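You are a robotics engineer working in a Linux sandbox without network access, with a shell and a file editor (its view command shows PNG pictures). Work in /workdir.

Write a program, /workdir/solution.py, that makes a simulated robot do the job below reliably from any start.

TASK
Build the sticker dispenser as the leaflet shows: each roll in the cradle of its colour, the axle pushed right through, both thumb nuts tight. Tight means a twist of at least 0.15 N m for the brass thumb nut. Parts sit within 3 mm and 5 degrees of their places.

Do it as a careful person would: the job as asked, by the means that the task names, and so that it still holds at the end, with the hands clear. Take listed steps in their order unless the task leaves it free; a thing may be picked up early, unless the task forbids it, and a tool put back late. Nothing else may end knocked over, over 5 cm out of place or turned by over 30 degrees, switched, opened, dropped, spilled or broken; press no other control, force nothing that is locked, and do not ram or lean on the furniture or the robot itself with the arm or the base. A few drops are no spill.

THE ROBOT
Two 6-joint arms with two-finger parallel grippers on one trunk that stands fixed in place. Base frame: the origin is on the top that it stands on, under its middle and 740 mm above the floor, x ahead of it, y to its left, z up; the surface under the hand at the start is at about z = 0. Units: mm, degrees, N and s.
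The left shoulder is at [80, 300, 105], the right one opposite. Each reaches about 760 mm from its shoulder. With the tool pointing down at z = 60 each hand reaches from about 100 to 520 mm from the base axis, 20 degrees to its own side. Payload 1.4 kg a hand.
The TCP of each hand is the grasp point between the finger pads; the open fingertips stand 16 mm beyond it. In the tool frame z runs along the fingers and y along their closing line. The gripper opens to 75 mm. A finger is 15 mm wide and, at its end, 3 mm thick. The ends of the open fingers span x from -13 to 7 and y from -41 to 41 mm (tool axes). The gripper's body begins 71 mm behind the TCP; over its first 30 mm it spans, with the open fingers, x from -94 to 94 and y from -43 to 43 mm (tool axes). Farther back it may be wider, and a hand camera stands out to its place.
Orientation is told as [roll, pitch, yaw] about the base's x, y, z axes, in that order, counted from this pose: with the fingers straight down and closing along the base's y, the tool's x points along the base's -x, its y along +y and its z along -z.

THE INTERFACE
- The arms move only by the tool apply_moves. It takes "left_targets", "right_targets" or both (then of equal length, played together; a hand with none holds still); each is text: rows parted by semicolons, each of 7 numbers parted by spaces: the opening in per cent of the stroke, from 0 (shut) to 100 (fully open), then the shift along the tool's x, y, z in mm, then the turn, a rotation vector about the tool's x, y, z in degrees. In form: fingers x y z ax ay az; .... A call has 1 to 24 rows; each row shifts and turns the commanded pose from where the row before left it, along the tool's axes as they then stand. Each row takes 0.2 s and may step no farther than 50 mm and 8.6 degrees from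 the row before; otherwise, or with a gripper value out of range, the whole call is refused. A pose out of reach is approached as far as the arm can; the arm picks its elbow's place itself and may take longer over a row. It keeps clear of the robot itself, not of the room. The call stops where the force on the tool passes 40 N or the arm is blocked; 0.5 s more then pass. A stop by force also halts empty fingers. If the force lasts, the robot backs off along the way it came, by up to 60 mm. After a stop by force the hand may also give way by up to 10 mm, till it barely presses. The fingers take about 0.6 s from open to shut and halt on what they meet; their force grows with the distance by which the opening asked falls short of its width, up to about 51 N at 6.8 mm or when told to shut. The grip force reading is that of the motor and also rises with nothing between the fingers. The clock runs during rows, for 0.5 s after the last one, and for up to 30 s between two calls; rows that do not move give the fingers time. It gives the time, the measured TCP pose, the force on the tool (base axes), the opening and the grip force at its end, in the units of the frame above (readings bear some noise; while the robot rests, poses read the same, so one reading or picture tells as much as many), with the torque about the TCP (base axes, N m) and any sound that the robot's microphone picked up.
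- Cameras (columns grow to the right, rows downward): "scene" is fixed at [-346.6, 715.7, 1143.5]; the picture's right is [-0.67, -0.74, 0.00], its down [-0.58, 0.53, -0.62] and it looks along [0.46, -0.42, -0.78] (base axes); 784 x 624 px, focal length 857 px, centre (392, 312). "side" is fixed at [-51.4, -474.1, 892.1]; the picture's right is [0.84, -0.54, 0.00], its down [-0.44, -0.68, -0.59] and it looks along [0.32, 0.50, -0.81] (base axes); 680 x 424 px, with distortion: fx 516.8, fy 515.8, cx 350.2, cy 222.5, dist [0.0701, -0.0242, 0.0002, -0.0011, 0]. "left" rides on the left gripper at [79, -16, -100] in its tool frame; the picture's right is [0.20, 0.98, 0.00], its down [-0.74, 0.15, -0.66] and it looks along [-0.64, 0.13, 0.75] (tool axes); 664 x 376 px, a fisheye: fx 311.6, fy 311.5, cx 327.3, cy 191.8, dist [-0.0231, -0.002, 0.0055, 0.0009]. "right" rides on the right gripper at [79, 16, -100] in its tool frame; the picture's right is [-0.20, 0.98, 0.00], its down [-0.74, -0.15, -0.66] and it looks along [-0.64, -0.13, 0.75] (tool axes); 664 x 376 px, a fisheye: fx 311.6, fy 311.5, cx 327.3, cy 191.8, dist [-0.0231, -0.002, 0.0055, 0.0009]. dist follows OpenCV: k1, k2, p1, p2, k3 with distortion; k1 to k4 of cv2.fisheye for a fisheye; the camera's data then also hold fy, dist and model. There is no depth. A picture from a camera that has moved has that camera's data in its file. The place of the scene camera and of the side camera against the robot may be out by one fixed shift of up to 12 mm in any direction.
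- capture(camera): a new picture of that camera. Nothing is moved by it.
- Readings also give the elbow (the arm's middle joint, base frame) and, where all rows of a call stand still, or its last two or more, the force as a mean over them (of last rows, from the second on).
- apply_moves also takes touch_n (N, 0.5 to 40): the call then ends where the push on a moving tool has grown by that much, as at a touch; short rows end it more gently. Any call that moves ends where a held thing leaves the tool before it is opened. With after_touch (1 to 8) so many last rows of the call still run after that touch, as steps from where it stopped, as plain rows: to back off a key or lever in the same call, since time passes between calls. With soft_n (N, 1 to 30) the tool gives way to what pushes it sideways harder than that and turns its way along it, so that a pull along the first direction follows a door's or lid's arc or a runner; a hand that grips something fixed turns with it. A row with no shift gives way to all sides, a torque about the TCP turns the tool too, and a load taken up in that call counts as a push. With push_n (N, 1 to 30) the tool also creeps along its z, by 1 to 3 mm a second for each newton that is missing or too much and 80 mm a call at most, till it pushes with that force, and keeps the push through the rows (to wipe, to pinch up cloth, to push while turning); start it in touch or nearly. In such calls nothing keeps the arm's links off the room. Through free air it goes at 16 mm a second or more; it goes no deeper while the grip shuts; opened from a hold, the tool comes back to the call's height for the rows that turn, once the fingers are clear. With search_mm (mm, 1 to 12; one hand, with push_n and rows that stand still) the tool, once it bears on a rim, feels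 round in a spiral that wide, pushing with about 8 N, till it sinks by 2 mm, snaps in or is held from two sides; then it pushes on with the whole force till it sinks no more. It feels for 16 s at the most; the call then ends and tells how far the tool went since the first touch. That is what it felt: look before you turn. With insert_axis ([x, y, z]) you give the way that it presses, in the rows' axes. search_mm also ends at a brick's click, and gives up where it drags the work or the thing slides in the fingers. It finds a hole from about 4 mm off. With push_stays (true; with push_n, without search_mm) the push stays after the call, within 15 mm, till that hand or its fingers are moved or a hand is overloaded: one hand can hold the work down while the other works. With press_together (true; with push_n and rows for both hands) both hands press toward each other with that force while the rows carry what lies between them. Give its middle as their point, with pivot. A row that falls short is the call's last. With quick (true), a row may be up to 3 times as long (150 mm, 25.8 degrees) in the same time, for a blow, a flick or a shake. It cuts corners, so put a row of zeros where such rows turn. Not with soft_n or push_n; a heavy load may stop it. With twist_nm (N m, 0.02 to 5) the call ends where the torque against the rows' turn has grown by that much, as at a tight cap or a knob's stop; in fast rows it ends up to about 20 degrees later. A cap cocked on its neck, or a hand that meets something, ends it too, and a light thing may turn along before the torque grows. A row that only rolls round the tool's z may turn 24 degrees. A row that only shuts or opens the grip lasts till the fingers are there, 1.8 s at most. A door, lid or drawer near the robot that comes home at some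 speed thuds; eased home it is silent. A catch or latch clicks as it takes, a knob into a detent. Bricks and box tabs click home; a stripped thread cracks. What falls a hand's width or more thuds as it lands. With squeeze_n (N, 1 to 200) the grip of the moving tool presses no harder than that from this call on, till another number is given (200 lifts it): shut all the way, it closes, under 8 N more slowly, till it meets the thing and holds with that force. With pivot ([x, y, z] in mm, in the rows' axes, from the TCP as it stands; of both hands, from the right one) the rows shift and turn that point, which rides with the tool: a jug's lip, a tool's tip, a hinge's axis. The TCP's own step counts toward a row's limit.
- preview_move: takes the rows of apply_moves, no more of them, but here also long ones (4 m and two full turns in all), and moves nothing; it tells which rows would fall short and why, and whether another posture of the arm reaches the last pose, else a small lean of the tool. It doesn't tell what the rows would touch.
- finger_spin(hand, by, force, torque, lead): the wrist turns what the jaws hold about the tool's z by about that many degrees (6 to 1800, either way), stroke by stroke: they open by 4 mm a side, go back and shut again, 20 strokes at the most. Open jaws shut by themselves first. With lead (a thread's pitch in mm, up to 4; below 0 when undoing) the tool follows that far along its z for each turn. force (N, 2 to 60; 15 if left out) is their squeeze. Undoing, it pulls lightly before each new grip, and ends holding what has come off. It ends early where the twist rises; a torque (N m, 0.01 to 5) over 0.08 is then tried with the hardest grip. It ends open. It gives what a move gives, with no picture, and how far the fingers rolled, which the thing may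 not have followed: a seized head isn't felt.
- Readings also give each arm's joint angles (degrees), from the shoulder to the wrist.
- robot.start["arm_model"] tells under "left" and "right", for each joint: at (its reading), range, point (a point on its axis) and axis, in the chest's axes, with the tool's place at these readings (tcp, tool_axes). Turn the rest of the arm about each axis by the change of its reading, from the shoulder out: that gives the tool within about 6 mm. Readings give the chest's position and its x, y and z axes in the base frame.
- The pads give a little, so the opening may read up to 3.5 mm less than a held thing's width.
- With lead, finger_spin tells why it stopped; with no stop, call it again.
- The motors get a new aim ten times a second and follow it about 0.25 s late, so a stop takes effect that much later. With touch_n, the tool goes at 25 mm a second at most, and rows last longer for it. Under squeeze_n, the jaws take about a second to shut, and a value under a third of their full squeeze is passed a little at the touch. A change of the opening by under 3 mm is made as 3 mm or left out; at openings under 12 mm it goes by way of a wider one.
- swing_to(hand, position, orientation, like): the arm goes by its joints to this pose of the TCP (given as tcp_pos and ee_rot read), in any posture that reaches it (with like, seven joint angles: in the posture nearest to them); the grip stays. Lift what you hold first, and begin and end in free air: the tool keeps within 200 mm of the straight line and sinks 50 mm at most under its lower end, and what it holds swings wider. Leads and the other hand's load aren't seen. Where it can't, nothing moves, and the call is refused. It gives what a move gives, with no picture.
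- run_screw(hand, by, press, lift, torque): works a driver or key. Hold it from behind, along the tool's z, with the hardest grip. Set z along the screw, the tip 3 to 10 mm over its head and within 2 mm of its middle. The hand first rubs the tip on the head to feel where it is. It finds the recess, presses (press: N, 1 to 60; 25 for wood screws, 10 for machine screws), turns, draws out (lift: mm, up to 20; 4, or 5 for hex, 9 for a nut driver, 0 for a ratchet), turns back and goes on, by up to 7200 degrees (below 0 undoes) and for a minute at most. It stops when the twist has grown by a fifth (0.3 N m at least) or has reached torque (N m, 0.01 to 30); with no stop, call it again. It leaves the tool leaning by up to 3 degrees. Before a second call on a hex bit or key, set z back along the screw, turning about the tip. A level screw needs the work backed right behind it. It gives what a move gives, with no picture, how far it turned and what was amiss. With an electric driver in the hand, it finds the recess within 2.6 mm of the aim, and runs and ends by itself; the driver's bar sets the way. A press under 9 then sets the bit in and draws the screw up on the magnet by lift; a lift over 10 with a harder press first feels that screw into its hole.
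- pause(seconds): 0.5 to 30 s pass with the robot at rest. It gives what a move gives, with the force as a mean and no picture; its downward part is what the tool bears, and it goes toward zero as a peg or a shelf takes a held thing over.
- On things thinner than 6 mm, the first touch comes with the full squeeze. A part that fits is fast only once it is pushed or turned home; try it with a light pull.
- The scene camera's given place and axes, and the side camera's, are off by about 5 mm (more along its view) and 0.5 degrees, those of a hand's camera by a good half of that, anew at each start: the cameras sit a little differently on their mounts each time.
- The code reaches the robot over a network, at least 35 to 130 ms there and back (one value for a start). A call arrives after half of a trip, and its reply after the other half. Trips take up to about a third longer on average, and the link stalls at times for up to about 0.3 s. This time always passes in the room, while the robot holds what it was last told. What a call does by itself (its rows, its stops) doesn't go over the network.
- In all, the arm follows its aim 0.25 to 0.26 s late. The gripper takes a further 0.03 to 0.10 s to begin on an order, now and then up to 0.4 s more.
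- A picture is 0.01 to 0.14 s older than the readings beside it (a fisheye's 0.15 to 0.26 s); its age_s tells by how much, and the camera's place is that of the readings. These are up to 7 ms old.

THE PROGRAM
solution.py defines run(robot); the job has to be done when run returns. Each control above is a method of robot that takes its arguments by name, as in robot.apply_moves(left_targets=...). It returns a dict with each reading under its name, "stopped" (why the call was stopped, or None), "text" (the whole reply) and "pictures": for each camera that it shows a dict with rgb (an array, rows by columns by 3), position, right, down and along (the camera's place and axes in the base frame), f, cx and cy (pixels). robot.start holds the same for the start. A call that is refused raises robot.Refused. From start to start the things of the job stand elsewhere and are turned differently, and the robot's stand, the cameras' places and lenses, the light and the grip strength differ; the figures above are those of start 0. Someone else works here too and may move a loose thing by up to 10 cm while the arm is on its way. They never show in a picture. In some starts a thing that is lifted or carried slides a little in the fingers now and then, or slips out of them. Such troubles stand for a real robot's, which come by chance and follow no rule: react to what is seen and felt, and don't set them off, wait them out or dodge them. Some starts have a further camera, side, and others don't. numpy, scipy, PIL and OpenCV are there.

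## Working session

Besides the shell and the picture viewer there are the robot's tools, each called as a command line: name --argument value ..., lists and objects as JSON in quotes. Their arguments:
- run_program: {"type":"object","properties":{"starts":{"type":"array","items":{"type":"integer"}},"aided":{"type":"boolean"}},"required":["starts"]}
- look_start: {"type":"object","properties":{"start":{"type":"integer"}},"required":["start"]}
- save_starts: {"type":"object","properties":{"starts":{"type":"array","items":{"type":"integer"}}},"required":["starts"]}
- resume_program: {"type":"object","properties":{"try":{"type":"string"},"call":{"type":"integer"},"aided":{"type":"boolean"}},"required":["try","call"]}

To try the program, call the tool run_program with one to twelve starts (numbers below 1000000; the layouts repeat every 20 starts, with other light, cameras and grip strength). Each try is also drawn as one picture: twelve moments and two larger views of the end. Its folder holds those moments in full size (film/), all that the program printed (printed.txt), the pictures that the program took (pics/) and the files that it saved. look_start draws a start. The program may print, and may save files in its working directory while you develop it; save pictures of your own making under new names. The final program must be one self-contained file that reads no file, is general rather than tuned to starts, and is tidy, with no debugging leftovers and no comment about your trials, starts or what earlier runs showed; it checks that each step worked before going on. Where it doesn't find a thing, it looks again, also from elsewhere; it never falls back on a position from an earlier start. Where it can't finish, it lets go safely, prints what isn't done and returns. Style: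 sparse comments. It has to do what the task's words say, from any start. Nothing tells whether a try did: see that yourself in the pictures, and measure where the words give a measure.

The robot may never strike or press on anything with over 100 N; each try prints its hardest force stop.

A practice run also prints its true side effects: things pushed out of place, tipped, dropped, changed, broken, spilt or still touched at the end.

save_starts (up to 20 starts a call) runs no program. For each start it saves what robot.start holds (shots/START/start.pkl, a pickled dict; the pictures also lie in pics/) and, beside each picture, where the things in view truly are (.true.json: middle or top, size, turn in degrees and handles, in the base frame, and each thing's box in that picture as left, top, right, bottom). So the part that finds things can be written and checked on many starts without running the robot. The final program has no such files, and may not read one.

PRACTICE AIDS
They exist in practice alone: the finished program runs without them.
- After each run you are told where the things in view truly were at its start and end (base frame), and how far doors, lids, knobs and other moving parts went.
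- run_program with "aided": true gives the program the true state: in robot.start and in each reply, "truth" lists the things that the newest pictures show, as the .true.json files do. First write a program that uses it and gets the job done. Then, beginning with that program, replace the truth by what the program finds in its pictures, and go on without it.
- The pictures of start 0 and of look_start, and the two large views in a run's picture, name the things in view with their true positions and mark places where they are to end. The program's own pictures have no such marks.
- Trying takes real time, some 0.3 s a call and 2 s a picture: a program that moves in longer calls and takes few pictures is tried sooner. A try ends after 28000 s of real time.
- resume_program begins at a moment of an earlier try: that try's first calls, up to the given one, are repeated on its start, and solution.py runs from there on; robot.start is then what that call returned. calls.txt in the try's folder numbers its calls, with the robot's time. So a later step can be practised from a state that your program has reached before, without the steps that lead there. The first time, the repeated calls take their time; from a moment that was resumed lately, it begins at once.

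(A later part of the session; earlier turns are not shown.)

```bash
cd /workdir && cat src/i_scene.py src/j_plan.py src/z_dev.py
```

```text
# ---------------------------------------------------------------- the scene: what stands where, and getting about in it

PARKED = {'left': np.array([20.0, -20, 95, 80, 0, 0]), 'right': np.array([-20.0, -20, 95, 80, 0, 0])}
STAND = Shape().solid(box((24, 96), (200, 400), (-3, 3))).solid(box((24, 96), (-400, -200), (-3, 3)))
STAND = STAND.solid(lathe((0, 0, 0), Z, [(0, 60), (45, 60)], 16)).solid(lathe((0, 0, 0), Z, [(45, 38), (90, 38)], 12)).done()
BOARD_COLOUR = np.array([1.08, 1.02, 0.90])
LEANS = np.array([attitude(r, p, 0) @ turn(Z * y) for r in range(-45, 46, 15) for p in range(-45, 46, 15) for y in range(0, 360, 30)])
AIMS = [(unit(np.array([-0.42, side, 0.9])), far, cost + 1.5 * abs(side))
        for side in (0, 0.6, -0.6) for far, cost in ((1, 0), (1.25, 0.6), (1.55, 1.5))]
FAR, CRUISE = 30.0, 78.0
DETOURS = [(0, 0), (110, 0), (135, 0), (160, 0), (200, 0), (160, 50), (240, 0), (220, 70), (160, -50), (220, -80), (280, 100), (160, -130)]


def back(T, by):
    return T @ pose((0, 0, -by))


def up(T, by):
    return shifted(T, Z * by)


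def off_segment(points, a, b):
    along = np.clip((points - a) @ (b - a) / ((b - a) @ (b - a)), 0, 1)
    return norm(points - a - along[:, None] * (b - a))


def limbs(frames):
    shoulder, elbow, wrist, hand = frames[1:5, :3, 3]
    return [(frames[0, :3, 3] * (1, 1, 0), frames[0, :3, 3], 38), (shoulder, elbow, 36), (elbow, wrist, 38), (wrist, hand, 36)]


class Obstacles:
    def __init__(self, solids, rods=()):
        self.planes, corners, self.rods = [], [], rods
        for shape, T in solids:
            for (planes, _, _), faces in zip(shape.solids, shape.faces):
                self.planes.append(planes @ inv(T))
                corners.append(act(T, faces.reshape(-1, 3)))
        self.low, self.high = np.array([c.min(0) for c in corners]), np.array([c.max(0) for c in corners])

    def clearance(self, points, berth=0.0):
        reach = FAR + np.max(berth)
        room, low, high = np.full(len(points), reach), self.low - reach, self.high + reach
        for k in np.flatnonzero(((low < points.max(0)) & (high > points.min(0))).all(1)):
            near = np.flatnonzero(((points > low[k]) & (points < high[k])).all(1))
            room[near] = np.minimum(room[near], (points[near] @ self.planes[k][:, :3].T + self.planes[k][:, 3]).max(1))
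        for a, b, radius in self.rods:
            room = np.minimum(room, off_segment(points, a, b) - radius)
        return min(FAR, (room - berth).min())


class Scene:
    def __init__(self, robot):
        self.robot, self.belief = robot, Belief()
        self.arms = [Arm(robot, side, self.belief) for side in ('left', 'right')]
        self.parts = []

    def other(self, arm):
        return self.arms[arm is self.arms[0]]

    def obstacles(self, arm=None, without=None, reserved=()):
        """All that stands about; if an arm is named, also its partner, as it stands and at the reserved readings."""
        base = self.belief.base()
        solids = [(KIT, np.eye(4)), (ROOM, np.eye(4)), (STAND, base)]
        solids += [(p.shape, p.T) for p in self.parts if p.T is not None and p is not without]
        rods = [(act(base, (0, 0, 85)), act(base, (-100, 0, 900)), 30)]
        partner = self.other(arm)
        for q in [partner.q, *reserved] if arm else ():
            frames = self.belief.frames(partner.side, q)
            solids += partner.solids(frames[-1], partner.width) + [(CAMERA_BODY, frames[-1])]
            solids += [(partner.part.shape, frames[-1] @ partner.hold)] if partner.part else []
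            rods += limbs(frames)
        return Obstacles(solids, rods)

    def clearance(self, arm, q, obstacles, width, load=False):
        frames = self.belief.frames(arm.side, q)
        points, berth = arm.skin(width, load)
        points = act(frames[-1], points)
        own = min(off_segment(points, a, b).min() - radius for (a, b, _), radius in zip(limbs(frames), (32, 20)))
        links = np.vstack([np.linspace(a, b, 6) for a, b, _ in limbs(frames)[2:]])
        return min(own, obstacles.clearance(points, berth), obstacles.clearance(links, 38))

    # ------------------------------------------------------------ travel

    def _raised(self, arm, q, level, pull):
        T = chain(arm.side, q)[-1]
        inward = unit((FOOT[arm.side] - T[:3, 3]) * (1, 1, 0))
        T = shifted(T, Z * max(0, level - T[2, 3]) + inward * pull)
        return np.clip(joints(arm.side, T), LOWEST + 2, HIGHEST - 2)

    @staticmethod
    def _rows(arm, a, b):
        tools = [chain(arm.side, q)[-1] for q in np.linspace(a, b, 5)]
        steps = np.array([gap(A, B) for A, B in zip(tools, tools[1:])])
        return 4 * max(norm(steps[:, :3]).max() / 38, norm(steps[:, 3:]).max() / 7.6)

    def _slack(self, arm, probes, obstacles, want):
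        """By how much a way keeps clearer than it must; near its ends it may come as close as they do."""
        width = arm.width if arm.part else max(arm.width, arm.opening)
        rooms = np.array([self.clearance(arm, q, obstacles, width, True) for q in probes])
        tools = np.array([self.belief.frames(arm.side, q)[-1] for q in probes])
        lows = placed(tools, arm.skin(width, True)[0][::3])[..., 2].min(1)
        needs, floor = want, CRUISE
        for end in (0, -1):
            way = tools[:, :3, 3] - tools[end, :3, 3]
            needs = np.minimum(needs, rooms[end] + 0.15 * norm(way) - 2)
            floor = np.minimum(floor, lows[end] + 0.7 * norm(way[:, :2]) - 25)
        return min((rooms - needs).min(), (lows - floor).min() / 10)

    def way(self, arm, q, want=14.0):
        """The lowest way to the joint readings that keeps clear of everything, or None."""
        obstacles, ways = self.obstacles(arm), []
        for level, pull in DETOURS:
            stops = [arm.q, self._raised(arm, arm.q, level, pull), self._raised(arm, q, level, pull), q]
            legs = [(a, b, self._rows(arm, a, b)) for a, b in zip(stops, stops[1:]) if abs(a - b).max() > 0.05]
            if not legs:
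                return [q]
            probes = np.vstack([np.linspace(a, b, int(rows * 2.5) + 2) for a, b, rows in legs])
            ways.append((self._slack(arm, probes, obstacles, want), legs))
            if ways[-1][0] > 0:
                break
        slack, legs = max(ways, key=lambda way: way[0])
        return [a + (b - a) * share for a, b, rows in legs for share in eased(rows)] if slack > 4 - want else None

    def travel(self, arm, q):
        arm.sync()
        way = self.way(arm, q)
        if way is None:
            raise Trouble(f'there is no free way for the {arm.side} arm')
        arm.follow(way, rest=2)

    def park(self, arm):
        if abs(arm.q - PARKED[arm.side]).max() > 5:
            self.travel(arm, PARKED[arm.side])

    # ------------------------------------------------------------ looking

    def blockers(self, arm=None, T=None, width=None):
        """What hides things, with the arm's hand at T."""
        found = [(KIT, np.eye(4), -0.3), (ROOM, np.eye(4), 0.0)]
        found += [(p.shape, p.T, 0.7) for p in self.parts if p.T is not None]
        for hand in self.arms:
            own = hand is arm
            at = T if own else hand.T
            found += [(shape, S, 1.2 if own else 3.0) for shape, S in hand.solids(at, width if own and width else hand.width)]
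            found += [] if own else [(CAMERA_BODY, at, 5.0)]
            found += [(hand.part.shape, at @ hand.hold, 1.0)] if hand.part else []
        return found

    def place_view(self, view, arm, T):
        view.T, view.tool, view.blockers = T @ arm.mount, T, self.blockers(arm, T)

    def snap(self, arm):
        view = View(self.robot.capture(camera=arm.side)['pictures'][arm.side])
        self.place_view(view, arm, arm.T)
        view.balance = arm.balance
        return view

    def look(self, arm):
        view = self.snap(arm)
        self.localise(view, arm)
        return view

    def localise(self, view, arm, guess=None):
        """Corrects the hand's pose by the kit's fixed edges in its picture.

        Where a free fit explains the picture clearly better than the belief allows, the belief is loosened.
        """
        doubt = self.belief.doubt(arm.side, arm.q)[1]
        shift, tilt = np.sqrt([np.linalg.eigvalsh(part)[-1] for part in (doubt[:3, :3], doubt[3:, 3:])])
        starts = [np.eye(4) if guess is None else guess]
        fit = align([view], KIT, np.eye(4), doubt, view.tool, (5, 4, 3, 2, 2), starts[0])
        span = np.clip(2.5 * (tilt + shift / 4), 3.5 * (fit.share < 0.6), 8)
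        if span > 1.6:
            poses = around(starts[0], view.T, (0, 0, 8, span, span, max(1.5, 2 * tilt)), (1, 1, 8, 0.5, 0.5, 1.5))
            starts.append(poses[search([view], KIT, poses, 2, 200).argmax()])
        loose = doubt + np.diag([5, 5, 5, 2, 2, 2]) ** 2
        free = max((align([view], KIT, np.eye(4), loose, view.tool, (6, 6, 5, 5, 4, 3, 2, 2), start) for start in starts), key=lambda f: f.share)
        for loosened in range(5):
            if free.share < max(0.5, fit.share * (1.04 + 8 / (fit.count + 1))):
                break
            if loosened:
                self.belief.loosen(arm.side, 0.004 * 4 ** loosened)
            fit = align([view], KIT, np.eye(4), self.belief.doubt(arm.side, arm.q)[1], view.tool, (4, 3, 2, 2), free.T)
        view.located = fit.share > 0.45 and fit.count > 30
        if view.located:
            self.belief.learn(arm.side, arm.q, inv(fit.T) @ view.tool, fit.spread)
            self.place_view(view, arm, inv(fit.T) @ view.tool)
            arm.balance = self.white_balance(view)
        return fit

    @staticmethod
    def white_balance(view):
        points = box(np.arange(-130, 171, 15), np.arange(-430, 431, 15), [BOARD_TOP + 0.5])
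        colours = view.colours(view.pixels(points[view.shows(points)]))
        if len(colours) > 30:
            board = np.median(colours / (colours.mean(1, keepdims=True) + 1e-3), axis=0)
            view.balance, view.tints = np.clip(BOARD_COLOUR / board, 0.75, 1.3), {}
        return view.balance

    def calibrate_camera(self, arm, views):
        """Finds how the camera sits on the hand from the outlines of the fingers."""
        fingers = Shape()
        for finger, way in arm.fingers:
            for faces, look in zip(finger.faces, (DARK, DARK, None)):
                fingers.solid(np.unique(faces.reshape(-1, 3), axis=0) + (0, way * arm.width / 2, 0), look, 1.2)
        views = [copy.copy(view) for view in views]
        for view in views:
            view.T, view.blockers = arm.mount, [(PALM, pose((4, 0, 5)), 0.0)]
        fit = align(views, fingers.done(), np.eye(4), (2, 2, 4, 0.2, 0.2, 0.2), arm.mount, (10, 8, 6, 4, 3, 2, 2))
        if fit.share > 0.4:
            arm.mount = inv(fit.T) @ arm.mount
        return fit

    def viewpoints(self, arm, points, distance, seen, skip=None, along=None, reserved=()):
        """Yields joint readings from which the arm's camera shows the points, the best first, with the line of sight.

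        The line is unlike those already seen along, and as near as may be to the axis `along`.
        """
        points = np.asarray(points, float).reshape(-1, 3)
        turns = np.vstack([LEANS] * len(AIMS))
        sights = np.vstack([LEANS @ aim for aim, _, _ in AIMS])
        ranges, costs = (np.repeat([aim[k] for aim in AIMS], len(LEANS)) for k in (1, 2))
        stand = poses_of(points.mean(0) - sights * distance * ranges[:, None] - turns @ arm.mount[:3, 3], turns)
        qs, spares = self.belief.readings(arm.side, stand)
        costs = costs + 2 * (1 + sights[:, 2]) + 2 * (1 + turns[:, 2, 2]) + abs(qs - arm.q).max(1) / 100
        for direction in seen:
            costs += 3 * np.clip(1 - norm(sights - direction) / 0.6, 0, 1)
        if along is not None:
            costs += 7 * np.maximum(0.7 - abs(sights @ along), 0)
        usable = np.flatnonzero((spares > 3) & (stand[:, 2, 3] > CRUISE + 20))
        obstacles, probe, rated = self.obstacles(arm, reserved=reserved), View(arm.lens), []
        for k in [*usable[np.argsort(costs[usable])[:900]], None]:
            while rated and (k is None or rated[0][0] <= costs[k]):
                best = heapq.heappop(rated)[1]
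                yield qs[best], sights[best]
            if k is not None and self.clearance(arm, qs[k], obstacles, arm.opening, True) > 20:
                probe.T, probe.blockers = stand[k] @ arm.mount, self.blockers(arm, stand[k], arm.opening)
                heapq.heappush(rated, (costs[k] + 8 * (1 - probe.shows(points, skip).mean()), k))

    def face(self, arm, points, distance, seen=None, **wishes):
        arm.opening, seen = arm.STROKE, [] if seen is None else seen
        arm.sync()
        for q, sight in itertools.islice(self.viewpoints(arm, points, distance, seen, **wishes), 8):
            way = self.way(arm, q)
            if way is not None:
                seen.append(sight)
                return arm.follow(way, rest=2)
        raise Trouble(f'the {arm.side} arm has no place to look from')

    def inspect(self, arm, points, distance, seen=None, **wishes):
        self.face(arm, points, distance, seen, **wishes)
        return self.look(arm)

    # ------------------------------------------------------------ finding the kit

    @staticmethod
    def spot_cradles(view):
        """The kit's pose as the view shows it, by the row of coloured cradles, or None."""
        xs, ys, step, best = np.arange(-240, 241, 2.0), np.arange(-420, 421, 2.0), 2, (0, None)
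        for yaw in range(-24, 25, 4):
            R = turn(Z * yaw)
            pixels = view.pixels(np.stack(np.meshgrid(xs, ys, [34.0], indexing='ij'), -1)[:, :, 0] @ R.T)
            total = 0
            for colour, y in CRADLES.items():
                tint = view.colours(pixels, view.tint(colour)) * view.inside(pixels)
                tint = cv2.blur(cv2.dilate(tint, np.ones((3, 3))), (11, 9))
                total += np.minimum(*(np.roll(tint, (-x // step, -round(y / step)), (0, 1)) for x in (18, -18)))
            i, j = np.unravel_index(total.argmax(), total.shape)
            best = max(best, (total[i, j], pose(R @ (xs[i], ys[j], 0), R)), key=lambda b: b[0])
        return best[1] if best[0] > 2.6 else None

    def orient(self, arm, first):
        """Calibrates the arm's camera and finds the kit with it."""
        seen = []
        views = [View(self.robot.start['pictures'][arm.side])] if arm.width > 74 else []
        for y in (0, 0, 110, -110, 0):
            spots = box((-30, 30), (y - 100, y, y + 100), [WEDGE_TOP + 5])
            self.face(arm, spots, 300 if first else 250, seen)
            view = self.snap(arm)
            views.append(view)
            self.calibrate_camera(arm, views)
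            self.place_view(view, arm, arm.T)
            kit = self.spot_cradles(view)
            if kit is not None and first:
                self.belief.kit = self.belief.kit @ kit
                self.place_view(view, arm, arm.T)
                kit = np.eye(4)
            if kit is not None:
                self.localise(view, arm, kit)
                if view.located:
                    return view
        raise Trouble(f'the {arm.side} camera does not find the base')


# ---------------------------------------------------------------- choosing hand and grip

def stretch(q):
    """The cost of a nearly straight elbow, at which the arm sags and misses most."""
    return (np.maximum(0, 60 - q[..., 2]) / 12) ** 2


class Reach:
    """How well an arm can take or leave a part at one place, for each of the part's grips."""

    def __init__(self, scene, arm, part, T, taking, obstacles, passing=lambda tools: [up(tools, 25)], extra=lambda tools: 0, grips=None):
        self.scene, self.arm, self.grips, self.taking, self.obstacles = scene, arm, grips or part.grips, taking, obstacles
        self.places = T @ part.twins
        tools = self.places[:, None] @ np.array([grip.T for grip in self.grips])
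        self.qs, spares = scene.belief.readings(arm.side, np.array([tools, back(tools, 42), *passing(tools)]))
        spares = spares.min(0)
        lean = np.degrees(np.arccos(np.clip(-tools[..., 2, 2], -1, 1)))
        self.costs = (lean / 30) ** 2 + (np.maximum(0, 11 - spares) / 7) ** 2 + 0.2 * (self.qs[0, ..., 5] / 118) ** 2
        self.costs += stretch(self.qs[0]) * (0.4 if taking else 1) + extra(tools)
        self.costs[(spares < 1.5) | (lean > 80)] = np.inf
        self.known = {}

    def best(self, g):
        """The cost of grip g, with the part's pose that goes with it."""
        if g not in self.known:
            grip, best = self.grips[g], (np.inf, None)
            for k in np.argsort(self.costs[:, g])[:16]:
                if self.costs[k, g] >= best[0]:
                    break
                room = FAR
                for q in [self.qs[0, k, g], self.qs[:2, k, g].mean(0), *self.qs[1:, k, g]]:
                    if room > 0:
                        room = min(room, self.scene.clearance(self.arm, q, self.obstacles, grip.wide if self.taking else grip.loose))
                if room > 0:
                    best = min(best, (self.costs[k, g] + (max(0, 5 - room) / 3) ** 2, self.places[k]), key=lambda b: b[0])
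            self.known[g] = best
        return self.known[g]


class Move:
    def __init__(self, cost=np.inf, arm=None, grip=None, start=None, end=None):
        self.cost, self.arm, self.grip, self.start, self.end, self.final = cost, arm, grip, start, end, True


def least_costs(take, leave):
    return take.costs.min(0) + leave.costs.min(0) + [grip.cost for grip in take.grips]


def link(take, leave, below=np.inf):
    """The cheapest move by one grip from one place to the other."""
    best, least = Move(), least_costs(take, leave)
    for g in np.argsort(least):
        if least[g] >= min(best.cost, below):
            break
        if take.best(g)[0] < np.inf:
            cost = take.best(g)[0] + leave.best(g)[0] + take.grips[g].cost
            if cost < best.cost:
                best = Move(cost, take.arm, take.grips[g], take.best(g)[1], leave.best(g)[1])
    return best


def plan(scene, part, goal, stations, detour=3.0, **ending):
    """The first move toward the goal, directly or by way of a station where the part is gripped anew."""
    obstacles = scene.obstacles(without=part)
    takes = [Reach(scene, arm, part, part.T, True, obstacles) for arm in scene.arms]
    ends = [Reach(scene, arm, part, goal, False, obstacles, **ending) for arm in scene.arms]
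    move = min((link(take, end) for take, end in zip(takes, ends)), key=lambda m: m.cost)
    cost, relays = move.cost, []
    for station in stations if cost > detour + 0.5 else ():
        leaves = [Reach(scene, arm, part, station, False, obstacles) for arm in scene.arms]
        for (take, leave), (again, end) in itertools.product(zip(takes, leaves), zip(leaves, ends)):
            again = copy.copy(again)
            again.taking, again.known = True, {}
            relays.append((least_costs(take, leave).min() + least_costs(again, end).min() + detour, take, leave, again, end))
    for least, take, leave, again, end in sorted(relays, key=lambda r: r[0])[:40]:
        if least < cost - 0.2:
            first = link(take, leave, cost - detour)
            both = first.cost + detour + (link(again, end, cost - detour - first.cost).cost if first.arm else 0)
            if both < cost:
                move, cost, first.final = first, both, False
    if move.arm is None:
        raise Trouble(f'no hand can bring the {part.name} to its place')
    return move


# ---- dev instrumentation (not in the final file)
import pickle, time, traceback, sys
np.set_printoptions(precision=2, suppress=True, linewidth=200)
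LOG, CALLS = [], []
STATE = dict(n=0, job=None)
def _t():
    j = STATE['job']
    return max(a.reply['time_s'] for a in j.arms) if j else 0
def _items(job, view):
    return [(p.name, type(p).__name__, T) for p in job.parts for shape, T, m in view.blockers if shape is p.shape]
def wrap(cls, name, after):
    f = getattr(cls, name)
    def g(self, *a, **k):
        r = f(self, *a, **k)
        after(self, r, *a, **k)
        return r
    setattr(cls, name, g)
def _snap(job, v, arm):
    STATE['job'] = job; STATE['n'] += 1; v.n = STATE['n']; v.T0 = v.tool; job.last = v
    v.rec = dict(n=v.n, side=arm.side, rgb=v.raw, lens=v.lens, T=v.T, tool=v.tool, width=arm.width, q=arm.q, items=_items(job, v), fits=[], t=_t(), mount=arm.mount,
                 partner=(job.other(arm).T, job.other(arm).width), balance=v.balance)
    LOG.append(v.rec)
_vi = View.__init__
def _vinit(self, picture):
    _vi(self, picture); self.raw = picture['rgb']
View.__init__ = _vinit
wrap(Scene, 'snap', _snap)
def _loc(job, f, v, arm, guess=None):
    v.rec.update(T=v.T, tool=v.tool, items=_items(job, v), mount=arm.mount, balance=v.balance)
    print(f'[{_t():.0f}] pic {v.n} {arm.side} kit {f.share:.2f}/{f.count:.0f}', gap(v.T0, v.tool), '' if v.located else 'NOT LOCATED')
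wrap(Scene, 'localise', _loc)
wrap(Belief, 'loosen', lambda b, r, *a: print('  LOOSEN', a))
wrap(Scene, 'calibrate_camera', lambda j, f, arm, v: print('  mount', arm.side, f'{f.share:.2f}', arm.mount[:3, 3]))
_align = align
def align(views, shape, *a, **k):
    STATE['fit'] = _align(views, shape, *a, **k); return STATE['fit']
def _held(job, T, arm, views):
    p = arm.part; f = STATE['fit']
    for v in views: v.rec['fits'].append((p.name, type(p).__name__, T))
    print(f'  held {p.name} {f.share:.2f}/{f.count:.0f} v{len(views)} at', gap(p.nearest_twin(p.goal, T), T).round(1), 'hold', arm.hold[:3, 3].round(1))
wrap(Job, 'fit_held', _held)
def _refit(job, ok, p, views, *a, **k):
    f = STATE['fit']
    for v in views: v.rec['fits'].append((p.name, type(p).__name__, p.T if ok else f.T))
    print(f'  refit {p.name} {"ok" if ok else "FAILED"} {rating(p, views, f):.2f} n{f.count:.0f}', *((p.T[:3, 3].round(1), 'off %.1f mm %.1f deg' % p.off(p.T, p.goal)) if ok else ()))
wrap(Job, 'refit', _refit)
_detect = detect
def detect(p, views, *a):
    t = time.process_time(); m, T = _detect(p, views, *a)
    print(f'  detect {p.name} {m:.2f}', [v.n for v in views], *((T[:3, 3].round(1), 'y', T[:3, 1], 'z', T[:3, 2]) if T is not None else ()), f'{time.process_time() - t:.0f}s')
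    return m, T
wrap(Job, 'study', lambda j, ok, p, T: print('  study', p.name, ok, p.T[:3, 3] if ok else ''))
wrap(Job, 'watch', lambda j, ok, *a: print('  watch', ok))
_note = Arm.note
def _n(self, reply):
    _note(self, reply)
    heard = [l for l in reply.get('text', '').split('\n') if l and not l.startswith(('left_', 'right_', 'chest', 'time_s', 'left joints allow', 'right joints allow', 'stops so far', 'head pan'))]
    if reply.get('stopped') or heard: print('    REPLY', reply.get('stopped'), heard)
    if hasattr(self, 'command'): CALLS.append(dict(side=self.side, t=reply['time_s'], cmd=joints(self.side, self.command), q=self.q, gap=gap(self.command, self.reading), droop=self.droop.copy(), heading=self.heading.copy(), part=self.part and self.part.name, F=reply[self.side + '_contact_force'], ja=reply[self.side + '_joint angles'], by=sys._getframe(3).f_code.co_name))
Arm.note = _n
_shake = Arm.shake
def _sh(self, T, *a, **k):
    b = gap(T, self.T); r = _shake(self, T, *a, **k); print('    shake', b.round(1), '->', gap(T, self.T).round(1)); return r
Arm.shake = _sh
wrap(Arm, 'line', lambda s, r, T, *a, **k: print('    line err', gap(T, s.T).round(1), 'F', s.reply[s.side + '_contact_force']))
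wrap(Arm, 'set_opening', lambda s, r, w, **k: print('    opening', w, '->', s.width, s.reply[s.side + '_grasp_force']))
wrap(Scene, 'travel', lambda j, r, arm, q, *a, **k: print(f'  [{arm.reply["time_s"]:.0f}] travel', arm.side, q.round(0), 'err', gap(j.belief.frames(arm.side, q)[-1], arm.T).round(1)))
_plan = plan
def plan(scene, part, *a, **k):
    t = time.process_time(); m = _plan(scene, part, *a, **k)
    print('PLAN', part.name, m.arm.side, f'cost {m.cost:.1f}', 'final' if m.final else f'via {m.end[:3, 3]}', 'w', m.grip.width, 'z', (m.start @ m.grip.T)[:3, 2], (m.end @ m.grip.T)[:3, 2], f'{time.process_time() - t:.1f}s')
    return m
_run = run
SKIP = ()
_install = Job.install
def _inst(self, part):
    if not any(k in part.name for k in SKIP): _install(self, part)
Job.install = _inst
def run(robot):
    t = time.time()
    try:
        _run(robot)
    except Exception:
        traceback.print_exc(file=sys.stdout)
    finally:
        j = STATE['job']
        if j: print('kit', inv(j.belief.base())[:3, 3])
        print(f'real {time.time() - t:.0f}s cpu {time.process_time():.0f}s pics {STATE["n"]}')
        for r in LOG: r['rgb'] = cv2.imencode('.png', r['rgb'])[1]
        pickle.dump(LOG, open('log.pkl', 'wb')); pickle.dump(CALLS, open('calls.pkl', 'wb'))
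        print(' ' * 3000)
```

```bash
cd /workdir && cat src/a_geom.py src/c_kin.py src/d_models.py src/e_belief.py src/g_parts.py
```

```text
import copy
import heapq
import itertools

import cv2
import numpy as np
from scipy.spatial import ConvexHull
from scipy.spatial.transform import Rotation

X, Y, Z = np.eye(3)


# ---------------------------------------------------------------- geometry

def turn(vector):
    return Rotation.from_rotvec(np.radians(vector)).as_matrix()


def turn_of(R):
    return np.degrees(Rotation.from_matrix(R).as_rotvec())


def pose(p=(0, 0, 0), R=np.eye(3)):
    T = np.eye(4)
    T[:3, :3], T[:3, 3] = R, p
    return T


def inv(T):
    return pose(-T[:3, :3].T @ T[:3, 3], T[:3, :3].T)


def act(T, points):
    return np.asarray(points, float) @ T[:3, :3].T + T[:3, 3]


def shifted(T, by):
    return pose(by) @ T


def nudge(step):
    return pose(step[:3], turn(step[3:]))


def gap(A, B):
    """Shift and turn that lead from pose A to pose B, in the outer frame."""
    return np.r_[B[:3, 3] - A[:3, 3], turn_of(B[:3, :3] @ A[:3, :3].T)]


def moved(T, step):
    return pose(T[:3, 3] + step[:3], turn(step[3:]) @ T[:3, :3])


def norm(v):
    return np.linalg.norm(v, axis=-1)


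def unit(v):
    return v / (norm(v)[..., None] + 1e-12)


def angle(a, b):
    return np.degrees(np.arccos(np.clip(unit(np.asarray(a)) @ unit(np.asarray(b)), -1, 1)))


def poses_of(points, rotations):
    points, rotations = np.asarray(points, float), np.asarray(rotations, float)
    T = np.tile(np.eye(4), np.broadcast_shapes(points.shape[:-1], rotations.shape[:-2]) + (1, 1))
    T[..., :3, :3], T[..., :3, 3] = rotations, points
    return T


def box(xs, ys, zs):
    return np.array(list(itertools.product(xs, ys, zs)), float)


def prism(outline_xz, ys):
    return np.array([(x, y, z) for y in ys for x, z in outline_xz], float)


def ring(centre, axis, radius, n=32):
    a = np.arange(n) * 2 * np.pi / n
    u = unit(np.cross(axis, Z if abs(axis[2]) < 0.9 else X))
    return np.asarray(centre) + radius * (np.outer(np.cos(a), u) + np.outer(np.sin(a), np.cross(axis, u)))


def lathe(centre, axis, profile, n=32):
    return np.vstack([ring(np.asarray(centre) + h * axis, axis, r, n) for h, r in profile])


# ---------------------------------------------------------------- the arms' kinematics

DOWN = np.diag([-1.0, 1.0, -1.0])
FOOT = {'left': np.array([60.0, 300.0, 105.0]), 'right': np.array([60.0, -300.0, 105.0])}
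LINKS = np.array([(0, 0, 0), (20, 0, 0), (0, 0, 264), (-60, 0, 245), (0, 0, 74), (0, 0, 0)], float)
AXES = np.array([Z, Y, Y, Y, -X, -Z])
TIP = np.array([44.0, 0.0, 166.3])
LOWEST = np.array([-148, -88, 29, -88, -88, -118])
HIGHEST = np.array([148, 118, 175, 88, 88, 118])


def attitude(roll, pitch, yaw):
    return Rotation.from_euler('xyz', [roll, pitch, yaw], degrees=True).as_matrix() @ DOWN


def chain(side, q):
    """The frames of the six joints and of the tool."""
    frames, T = [], pose(FOOT[side])
    for link, R in zip(LINKS, turn(AXES * np.asarray(q)[:, None])):
        T = T @ pose(link, R)
        frames.append(T)
    return np.array(frames + [T @ pose(TIP)])


def joints(side, T):
    """Joint angles for one or many tool poses."""
    R = T[..., :3, :3]
    w = T[..., :3, 3] - R @ TIP - FOOT[side]
    swing = np.arctan2(w[..., 1], w[..., 0])
    c, s = np.cos(swing)[..., None], np.sin(swing)[..., None]
    out, across, up = c * R[..., 0, :] + s * R[..., 1, :], c * R[..., 1, :] - s * R[..., 0, :], R[..., 2, :]
    pitch = np.arctan2(out[..., 2], -up[..., 2])
    r, h = np.hypot(w[..., 0], w[..., 1]) - LINKS[1, 0] - LINKS[4, 2] * np.sin(pitch), w[..., 2] + LINKS[4, 2] * np.cos(pitch)
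    upper, fore, span = norm(LINKS[2]), norm(LINKS[3]), np.hypot(r, h)
    shoulder = np.arctan2(r, h) - np.arccos(np.clip((upper ** 2 + span ** 2 - fore ** 2) / (2 * upper * span), -1, 1))
    elbow = np.arctan2(r - upper * np.sin(shoulder), h - upper * np.cos(shoulder)) - shoulder - np.arctan2(*LINKS[3, ::2])
    hinge = -np.cos(pitch)[..., None] * out - np.sin(pitch)[..., None] * up
    return np.degrees(np.stack([swing, shoulder, elbow, np.pi - pitch - shoulder - elbow,
                                np.arcsin(np.clip(across[..., 2], -1, 1)), np.arctan2(hinge[..., 1], hinge[..., 0])], -1))


def spare(q):
    return np.minimum(q - LOWEST, HIGHEST - q).min(-1)


# ---------------------------------------------------------------- shapes
# Places are in the kit's frame: origin under the middle of the cradles, y along the axle, z up from the table.

BOARD_TOP, SLOT_FLOOR, WEDGE_TOP, AXLE_LEVEL, SHOULDER_TOP, STUD_TOP = 12.0, 22.0, 37.0, 57.5, 37.8, 51.8
BOARD_X, BOARD_Y = (-139.5, 178.5), (-439.5, 439.5)
SLOTS = 33.0 * np.arange(-3, 4)
CRADLES = dict(zip(('orange', 'red', 'blue', 'green', 'yellow', 'purple'), 33.0 * (np.arange(6) - 2.5)))
STUDS = np.array([(-62.0, -114.0), (-62.0, 114.0)])
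RACK = [np.array([60.0, 176.0 + 39 * k, 36.0]) for k in range(7)]
AXLE_REST, BAR_REST = (130.0, 0.0, 27.5), (-80.0, 295.0, 26.6)
CHOCKS = list(itertools.product((-15.0, 95.0), (-215.0, -300.0, -385.0)))


def mirrored(outline, middle=0.0):
    return [[(middle + s * x, z) for x, z in outline] for s in (1, -1)]


def build_kit():
    kit = Shape()
    kit.solid(box(BOARD_X, BOARD_Y, (BOARD_TOP - 0.3, BOARD_TOP)), PLAIN, 6, hides=False)
    kit.solid(box((-75.6, 49.5), (-129.6, 129.6), (BOARD_TOP, 21.6)), DARK, 2)
    kit.solid(box((-46, 46), (-113, 113), (19, 29.6)))
    for y in CRADLES.values():
        for outline in mirrored([(9.8, 29.85), (25.9, 30.1), (25.9, 36.9), (19.4, 36.8)]):
            kit.solid(prism(outline, (y - 11, y + 11)), VIVID, 2)
    for x, y in STUDS:
        kit.solid(lathe((x, y, 0), Z, [(21.6, 7), (SHOULDER_TOP, 7)], 24), PLAIN, 1.5, True)
        kit.solid(lathe((x, y, 0), Z, [(SHOULDER_TOP - 1, 3), (49.6, 3), (STUD_TOP, 2)], 16), PLAIN, 1)
    for x, y in CHOCKS:
        for outline in mirrored([(10, 12), (25.5, 12), (25.5, 19.3), (19.4, 18.5)], x):
            kit.solid(prism(outline, (y - 10.8, y + 10.8)), VIVID, 3)
    for x in (35, 85):
        kit.solid(box((x - 4.8, x + 4.8), (162, 424), (BOARD_TOP, 22)), VIVID, 3)
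    for y in (-60, 80):
        for outline in mirrored([(0, 12), (16, 12), (16, 29.2), (5.3, 29.2), (0, 22)], 130):
            kit.solid(prism(outline, (y - 4.85, y + 4.85)), VIVID, 2)
    for y in (220, 370):
        kit.solid(box((-99.6, -60.4), (y - 4.5, y + 4.5), (BOARD_TOP, 24.2)), VIVID, 2)
    return kit.done()


def build_surroundings():
    """The table and the board, both a little low so that fingers may skim them; the leaflet, tray, wall and shelves."""
    room = Shape().solid(box((-900, 900), (-1200, 1200), (-50, -3))).solid(box(BOARD_X, BOARD_Y, (-3, BOARD_TOP - 3)))
    room.solid(prism([(183, 0), (235, 290), (330, 290), (330, 0)], (-225, 225)))
    room.solid(box((-900, 900), (-790, -690), (0, 1200))).solid(box((400, 900), (-690, 700), (0, 1200)))
    return room.solid(box((-185, 200), (-680, -463), (0, 62))).done()


def build_plate():
    outline = sum(mirrored([(38, -24), (40, -20.6), (40, -8.3), (16, 24)]), [])
    plate = Shape().solid(prism(outline, (-1.5, 1.5)), PLAIN, 2, True)
    for s in (1, -1):
        plate.rim(ring((0, 1.5 * s, 11.5), Y, 4.9, 16), s * Y, PLAIN)
        for x, z, facing in ((16, 24, (0.45, 0, 0.9)), (40, -8.3, (0.95, 0, 0.3))):
            plate.rim(np.linspace((s * x, -0.7, z), (s * x, 0.7, z), 6), np.multiply(facing, (s, 1, 1)), PLAIN)
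    return plate.done()


def build_roll():
    roll = Shape().solid(lathe((0, 0, 0), Y, [(-11, 27.85), (11, 27.85)], 48), PLAIN, 3, True)
    for s in (1, -1):
        roll.rim(ring((0, 11 * s, 0), Y, 12.7, 20), s * Y, PLAIN)
        roll.paint(lathe((0, 11 * s, 0), Y, [(0, 17), (0, 24)], 16), s * Y)
    return roll.paint(ring((0, 0, 0), Y, 27.85), ring((0, 0, 0), Y, 1)).done()


def build_axle():
    axle = Shape().solid(lathe((0, 0, 0), Y, [(-103, 3.85), (116.5, 3.85), (123, 1.6)], 16), PLAIN, 2)
    axle.solid(lathe((0, 0, 0), Y, [(-122.3, 9.8), (-101.6, 9.8)], 32), VIVID, 1.5)
    for y in (-118, -112, -106):
        axle.paint(ring((0, y, 0), Y, 9.8, 20), ring((0, 0, 0), Y, 1, 20))
    return axle.done()


def build_bar():
    bar = Shape().solid(box((-10, 10), (-126, 126), (-2.3, 2.3)), PLAIN, 2.5, True)
    for y, s in itertools.product((-114, 114), (1, -1)):
        bar.rim(ring((0, y, 2.3 * s), Z, 3.55, 20), s * Z, PLAIN)
    return bar.done()


def build_nut():
    nut = Shape().solid(lathe((0, 0, 0), Z, [(-6, 11), (6, 11)], 40), PLAIN, 1.5, True)
    for s in (1, -1):
        nut.rim(ring((0, 0, 6 * s), Z, 3, 12), s * Z, PLAIN)
        nut.paint(lathe((0, 0, 6 * s), Z, [(0, 6), (0, 9)], 12), s * Z)
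    return nut.paint(ring((0, 0, 0), Z, 11, 24), ring((0, 0, 0), Z, 1, 24)).done()


def build_finger(way, near):
    """A finger whose pad lies in y = 0; the one on the camera's side has a thicker root."""
    tip = [(6.2, 0, 15.3), (-4.6, 0, 15.3), (6.2, 2.9, 15.3), (-4.6, 2, 15.3), (-18.5, 0.3, 1.4)]
    middle = [(6, 0.6, -10.4), (-27.5, 0.6, -10.4), (6, 7.5, -10.4), (-27.5, 5, -10.4)]
    root = [(8.9, 3.8, -56), (-69, 3.8, -56), (8.9, 26.2, -62) if near else (8.9, 21.6, -53.4), (-69, 15, -56)]
    finger = Shape().solid(np.array(tip + middle) * [1, way, 1], DARK, 1).solid(np.array(middle + root) * [1, way, 1], DARK, 1.5)
    return finger.solid(box((-60, 10), (2 * way, 24 * way), (-75, -60 if near else -55))).done()


KIT, ROOM = build_kit(), build_surroundings()
PALM = Shape().solid(box((-94, 10), (-46, 46), (-101, -68))).solid(lathe((-44, 0, 0), Z, [(-190, 36), (-101, 36)], 10)).done()
CAMERA_BODY = Shape().solid(prism([(0, -101), (0, -125), (80, -135), (104, -108), (88, -86), (55, -90)], (-40, 40))).done()
PLATE, ROLL, AXLE, BAR, NUT = build_plate(), build_roll(), build_axle(), build_bar(), build_nut()


# ---------------------------------------------------------------- where the hands truly are

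class Belief:
    """A Kalman filter that turns joint readings into true tool poses in the kit's frame.

    Its state is the kit's shift and turn and, for each arm, joint offsets, sag under load,
    the seat of the foot, the seat of the tool and the play left in each joint.
    """
    OFFSET, SAG, SEAT, TOOL, PLAY = slice(0, 6), slice(6, 10), slice(10, 16), slice(16, 22), slice(22, 28)
    SPREAD = np.array([1.5, 1.5, 2, 2.5, 2.5, 2.5, 0.1, 0.2, 0.4, 0.4, 5, 5, 3, 0.6, 0.6, 0.3,
                       1.2, 1.2, 1.5, 0.25, 0.25, 0.1, 0.17, 0.07, 0.07, 0.1, 0.14, 0.1])
    PICTURE_NOISE = np.diag(np.array([0.2, 0.2, 0.3, 0.06, 0.06, 0.06]) ** 2)

    def __init__(self):
        self.kit = pose((305, 55, 0))
        self.index = {'left': 3 + np.arange(28), 'right': 31 + np.arange(28)}
        self.x = np.zeros(59)
        self.P = np.diag(np.r_[25, 25, 3, self.SPREAD, self.SPREAD] ** 2)

    @staticmethod
    def loads(q):
        """Rough gravity torques on the four middle joints (N m)."""
        a = np.radians(q)
        upper, fore, hand = a[..., 1], a[..., 1] + a[..., 2] - 0.24, a[..., 1:4].sum(-1)
        x, y = 0.5 * np.cos(a[..., 5]), -0.5 * np.sin(a[..., 5])
        y, z = y * np.cos(a[..., 4]) + 0.55 * np.sin(a[..., 4]), 1 + 0.55 * np.cos(a[..., 4]) - y * np.sin(a[..., 4])
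        wrist = x * np.cos(hand) + z * np.sin(hand)
        elbow = wrist + 4.7 * (np.sin(fore) - 1)
        return np.stack([elbow + 7.8 * np.sin(upper), elbow, wrist, y * np.cos(hand)], -1)

    def base(self, x=None):
        """The robot's base frame, seen from the kit."""
        x = self.x if x is None else x
        return inv(self.kit @ pose((x[0], x[1], 0), turn(Z * x[2])))

    def _errors(self, side, q, x):
        own = x[self.index[side]]
        bend = np.zeros(np.shape(q)) + own[self.OFFSET] + own[self.PLAY]
        bend[..., 1:5] += own[self.SAG] * self.loads(q)
        return self.base(x) @ pose(FOOT[side]) @ nudge(own[self.SEAT]) @ pose(-FOOT[side]), bend, nudge(own[self.TOOL])

    def frames(self, side, q, x=None):
        stand, bend, tool = self._errors(side, q, self.x if x is None else x)
        frames = stand @ chain(side, q + bend)
        frames[-1] = frames[-1] @ tool
        return frames

    def readings(self, side, T):
        """The joint readings at which the tool truly stands at T, and the degrees to spare."""
        stand, _, tool = self._errors(side, np.zeros(6), self.x)
        true = joints(side, inv(stand) @ T @ inv(tool))
        q = true - self._errors(side, true, self.x)[1]
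        return q, spare(q)

    def drift(self, side, travel):
        play = self.index[side][self.PLAY]
        kept = np.exp(-travel / np.array([0.5, 4, 4, 4, 3, 3]))
        self.x[play] *= kept
        self.P[play] *= kept[:, None]
        self.P[:, play] *= kept
        self.P[play, play] += self.SPREAD[self.PLAY] ** 2 * (1 - kept ** 2)

    def loosen(self, side, share):
        self.P[self.index[side], self.index[side]] += share * self.SPREAD ** 2

    def doubt(self, side, q):
        """How the tool's pose, in its own axes, hangs on the state, and its covariance."""
        back = inv(self.frames(side, q)[-1])
        C = np.zeros((6, len(self.x)))
        for k in (0, 1, 2, *self.index[side]):
            x = self.x.copy()
            x[k] += 0.01
            C[:, k] = gap(np.eye(4), back @ self.frames(side, q, x)[-1]) / 0.01
        return C, C @ self.P @ C.T + self.PICTURE_NOISE

    def learn(self, side, q, T, spread):
        C, before = self.doubt(side, q)
        gain = self.P @ C.T @ np.linalg.inv(before)
        start = self.x
        for _ in range(2):
            error = gap(np.eye(4), inv(self.frames(side, q)[-1]) @ T)
            self.x = start + gain @ (error + C @ (self.x - start))
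        self.P = self.P - gain @ (before - spread) @ gain.T


# ---------------------------------------------------------------- the parts and the ways to hold them

class Grip:
    """A tool pose in a part's frame, with the point `at` between the pads, `depth` short of the fingertips."""

    def __init__(self, R, at, depth, width, wide, loose, cost=0.0):
        self.T = pose(np.asarray(at) - R @ (0, 0, 15.3 - depth), R)
        self.depth, self.width, self.wide, self.loose, self.cost = depth, width, wide, loose, cost


def spins(axis, step, flip=None):
    turns = turn(np.outer(np.arange(0, 360, step), axis))
    return poses_of((0, 0, 0), turns if flip is None else np.vstack([turns, turns @ turn(180 * flip)]))


def across(lean, yaw=90):
    """Fingers closing along x, leaning along y."""
    return turn(X * lean) @ attitude(0, 0, yaw)


def lying(tilt, height, step, last=180):
    """Ways to rest on a level top: tilted about x, turned about the vertical, the middle so high above it."""
    return [(turn(Z * yaw) @ turn(X * tilt), height) for yaw in range(0, last, step)]


class Part:
    """T is the pose where the part rests, or None while it is unknown or in a hand."""
    axis, colour, squeeze, askew, mark, tolerance = None, None, 200, (), np.zeros(3), (2.4, 4.5)

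    def __init__(self, name, near, goal, colour=None):
        self.name, self.near, self.goal, self.colour = name, np.asarray(near, float), goal, colour or self.colour
        self.shape = copy.copy(self.shape)
        self.T = self.grip_width = None

    def nearest_twin(self, T, like):
        """Of the poses that look the same as T, the one that is turned most like another."""
        twins = T @ self.twins
        T = twins[np.einsum('kij,ij->k', twins[:, :3, :3], like[:3, :3]).argmax()]
        if self.axis is not None:
            T = T @ pose(R=turn(self.axis * (turn_of(T[:3, :3].T @ like[:3, :3]) @ self.axis)))
        return T

    def off(self, T, goal):
        T = self.nearest_twin(T, goal)
        return norm(act(T, self.mark) - act(goal, self.mark)), norm(gap(goal, T)[3:])

    def home(self):
        return self.T is not None and all(np.less(self.off(self.T, self.goal), self.tolerance))


class Plate(Part):
    shape, skin, twins, size = PLATE, PLATE.skin(6), spins(Z, 180), 3
    rests = lying(90, 1.5, 10, 360) + lying(0, 24, 10)
    grips = [Grip(attitude(0, lean, 0), (0, 0, 13), depth, 3, 22, 16, (11 - depth) / 3)
             for lean in range(-50, 51, 10) for depth in (11, 5)]


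class Roll(Part):
    shape, skin, twins, size, axis, squeeze = ROLL, ROLL.skin(7), spins(Y, 15, Z), 22, Y, 25
    rests, tolerance = lying(0, 27.5, 15) + lying(90, 11, 180), (2.1, 4.0)
    askew = lying(20, 29, 20, 360) + lying(45, 27, 30, 360) + lying(70, 20, 60, 360)
    grips = [Grip(across(lean), (0, 0, 0), depth, 55, 73, 64, (19 - depth) / 5) for lean in range(-60, 61, 10) for depth in (19, 15, 11, 7)]
    grips += [Grip(DOWN, (0, 0, 20), 12, 22, 38, 29, 4.0)]


class Axle(Part):
    shape, skin, twins, size, axis, colour = AXLE, AXLE.skin(7), spins(Y, 10), 8, Y, 'red'
    rests, mark = lying(-1.5, 7, 4, 360), -112 * Y
    grips = [Grip(across(lean, yaw), (0, y, 0), depth, 19.6, 36, 32, abs(y + 112) / 6 + (12 - depth) / 4)
             for lean in range(-50, 51, 10) for yaw in (90, -90) for y in (-112, -115) for depth in (12, 8)]
    grips += [Grip(across(lean, yaw), (0, -15, 0), depth, 7.7, 26, 22, (13 - depth) / 5)
              for lean in range(-40, 41, 20) for yaw in (90, -90) for depth in (13, 6)]


class Bar(Part):
    shape, skin, twins, size = BAR, BAR.skin(7), spins(Z, 180, Y), 5
    rests = lying(0, 2.3, 4)
    grips = [Grip(across(lean), (0, y, 0), depth, 20, 38, 28, abs(y) / 40 + (12 - depth) / 5)
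             for lean in range(-40, 41, 10) for y in (0, -30, 30) for depth in (12, 2)]


class Nut(Part):
    shape, skin, twins, size, axis, colour, squeeze = NUT, NUT.skin(4), spins(Z, 15, X), 12, Z, 'brass', 25
    rests, tight = lying(0, 6, 180) + lying(90, 11, 20), False
    askew = lying(20, 9, 45, 360) + lying(45, 12, 30, 360) + lying(70, 12, 30, 360)
    grips = [Grip(attitude(0, lean, 0), (0, 0, 0), 4.5 - abs(lean) / 15, 22, 40, 34) for lean in range(-50, 51, 10)]
    grips += [Grip(attitude(0, lean, 0), (0, 0, 0), 5, 22, 38, 32, 2.0) for lean in (-90, -80, -65, 65, 80)]
    grips += [Grip(attitude(0, lean, 0), attitude(0, lean, 0) @ (4, 0, 0), 0.5, 22, 38, 32, 2.0) for lean in (-55, -45)]

    def started(self):
        return self.T is not None and norm((self.T - self.goal)[:2, 3]) < 7 and -4 < (self.T - self.goal)[2, 3] < 12

    def home(self):
        return self.tight and super().home()
```

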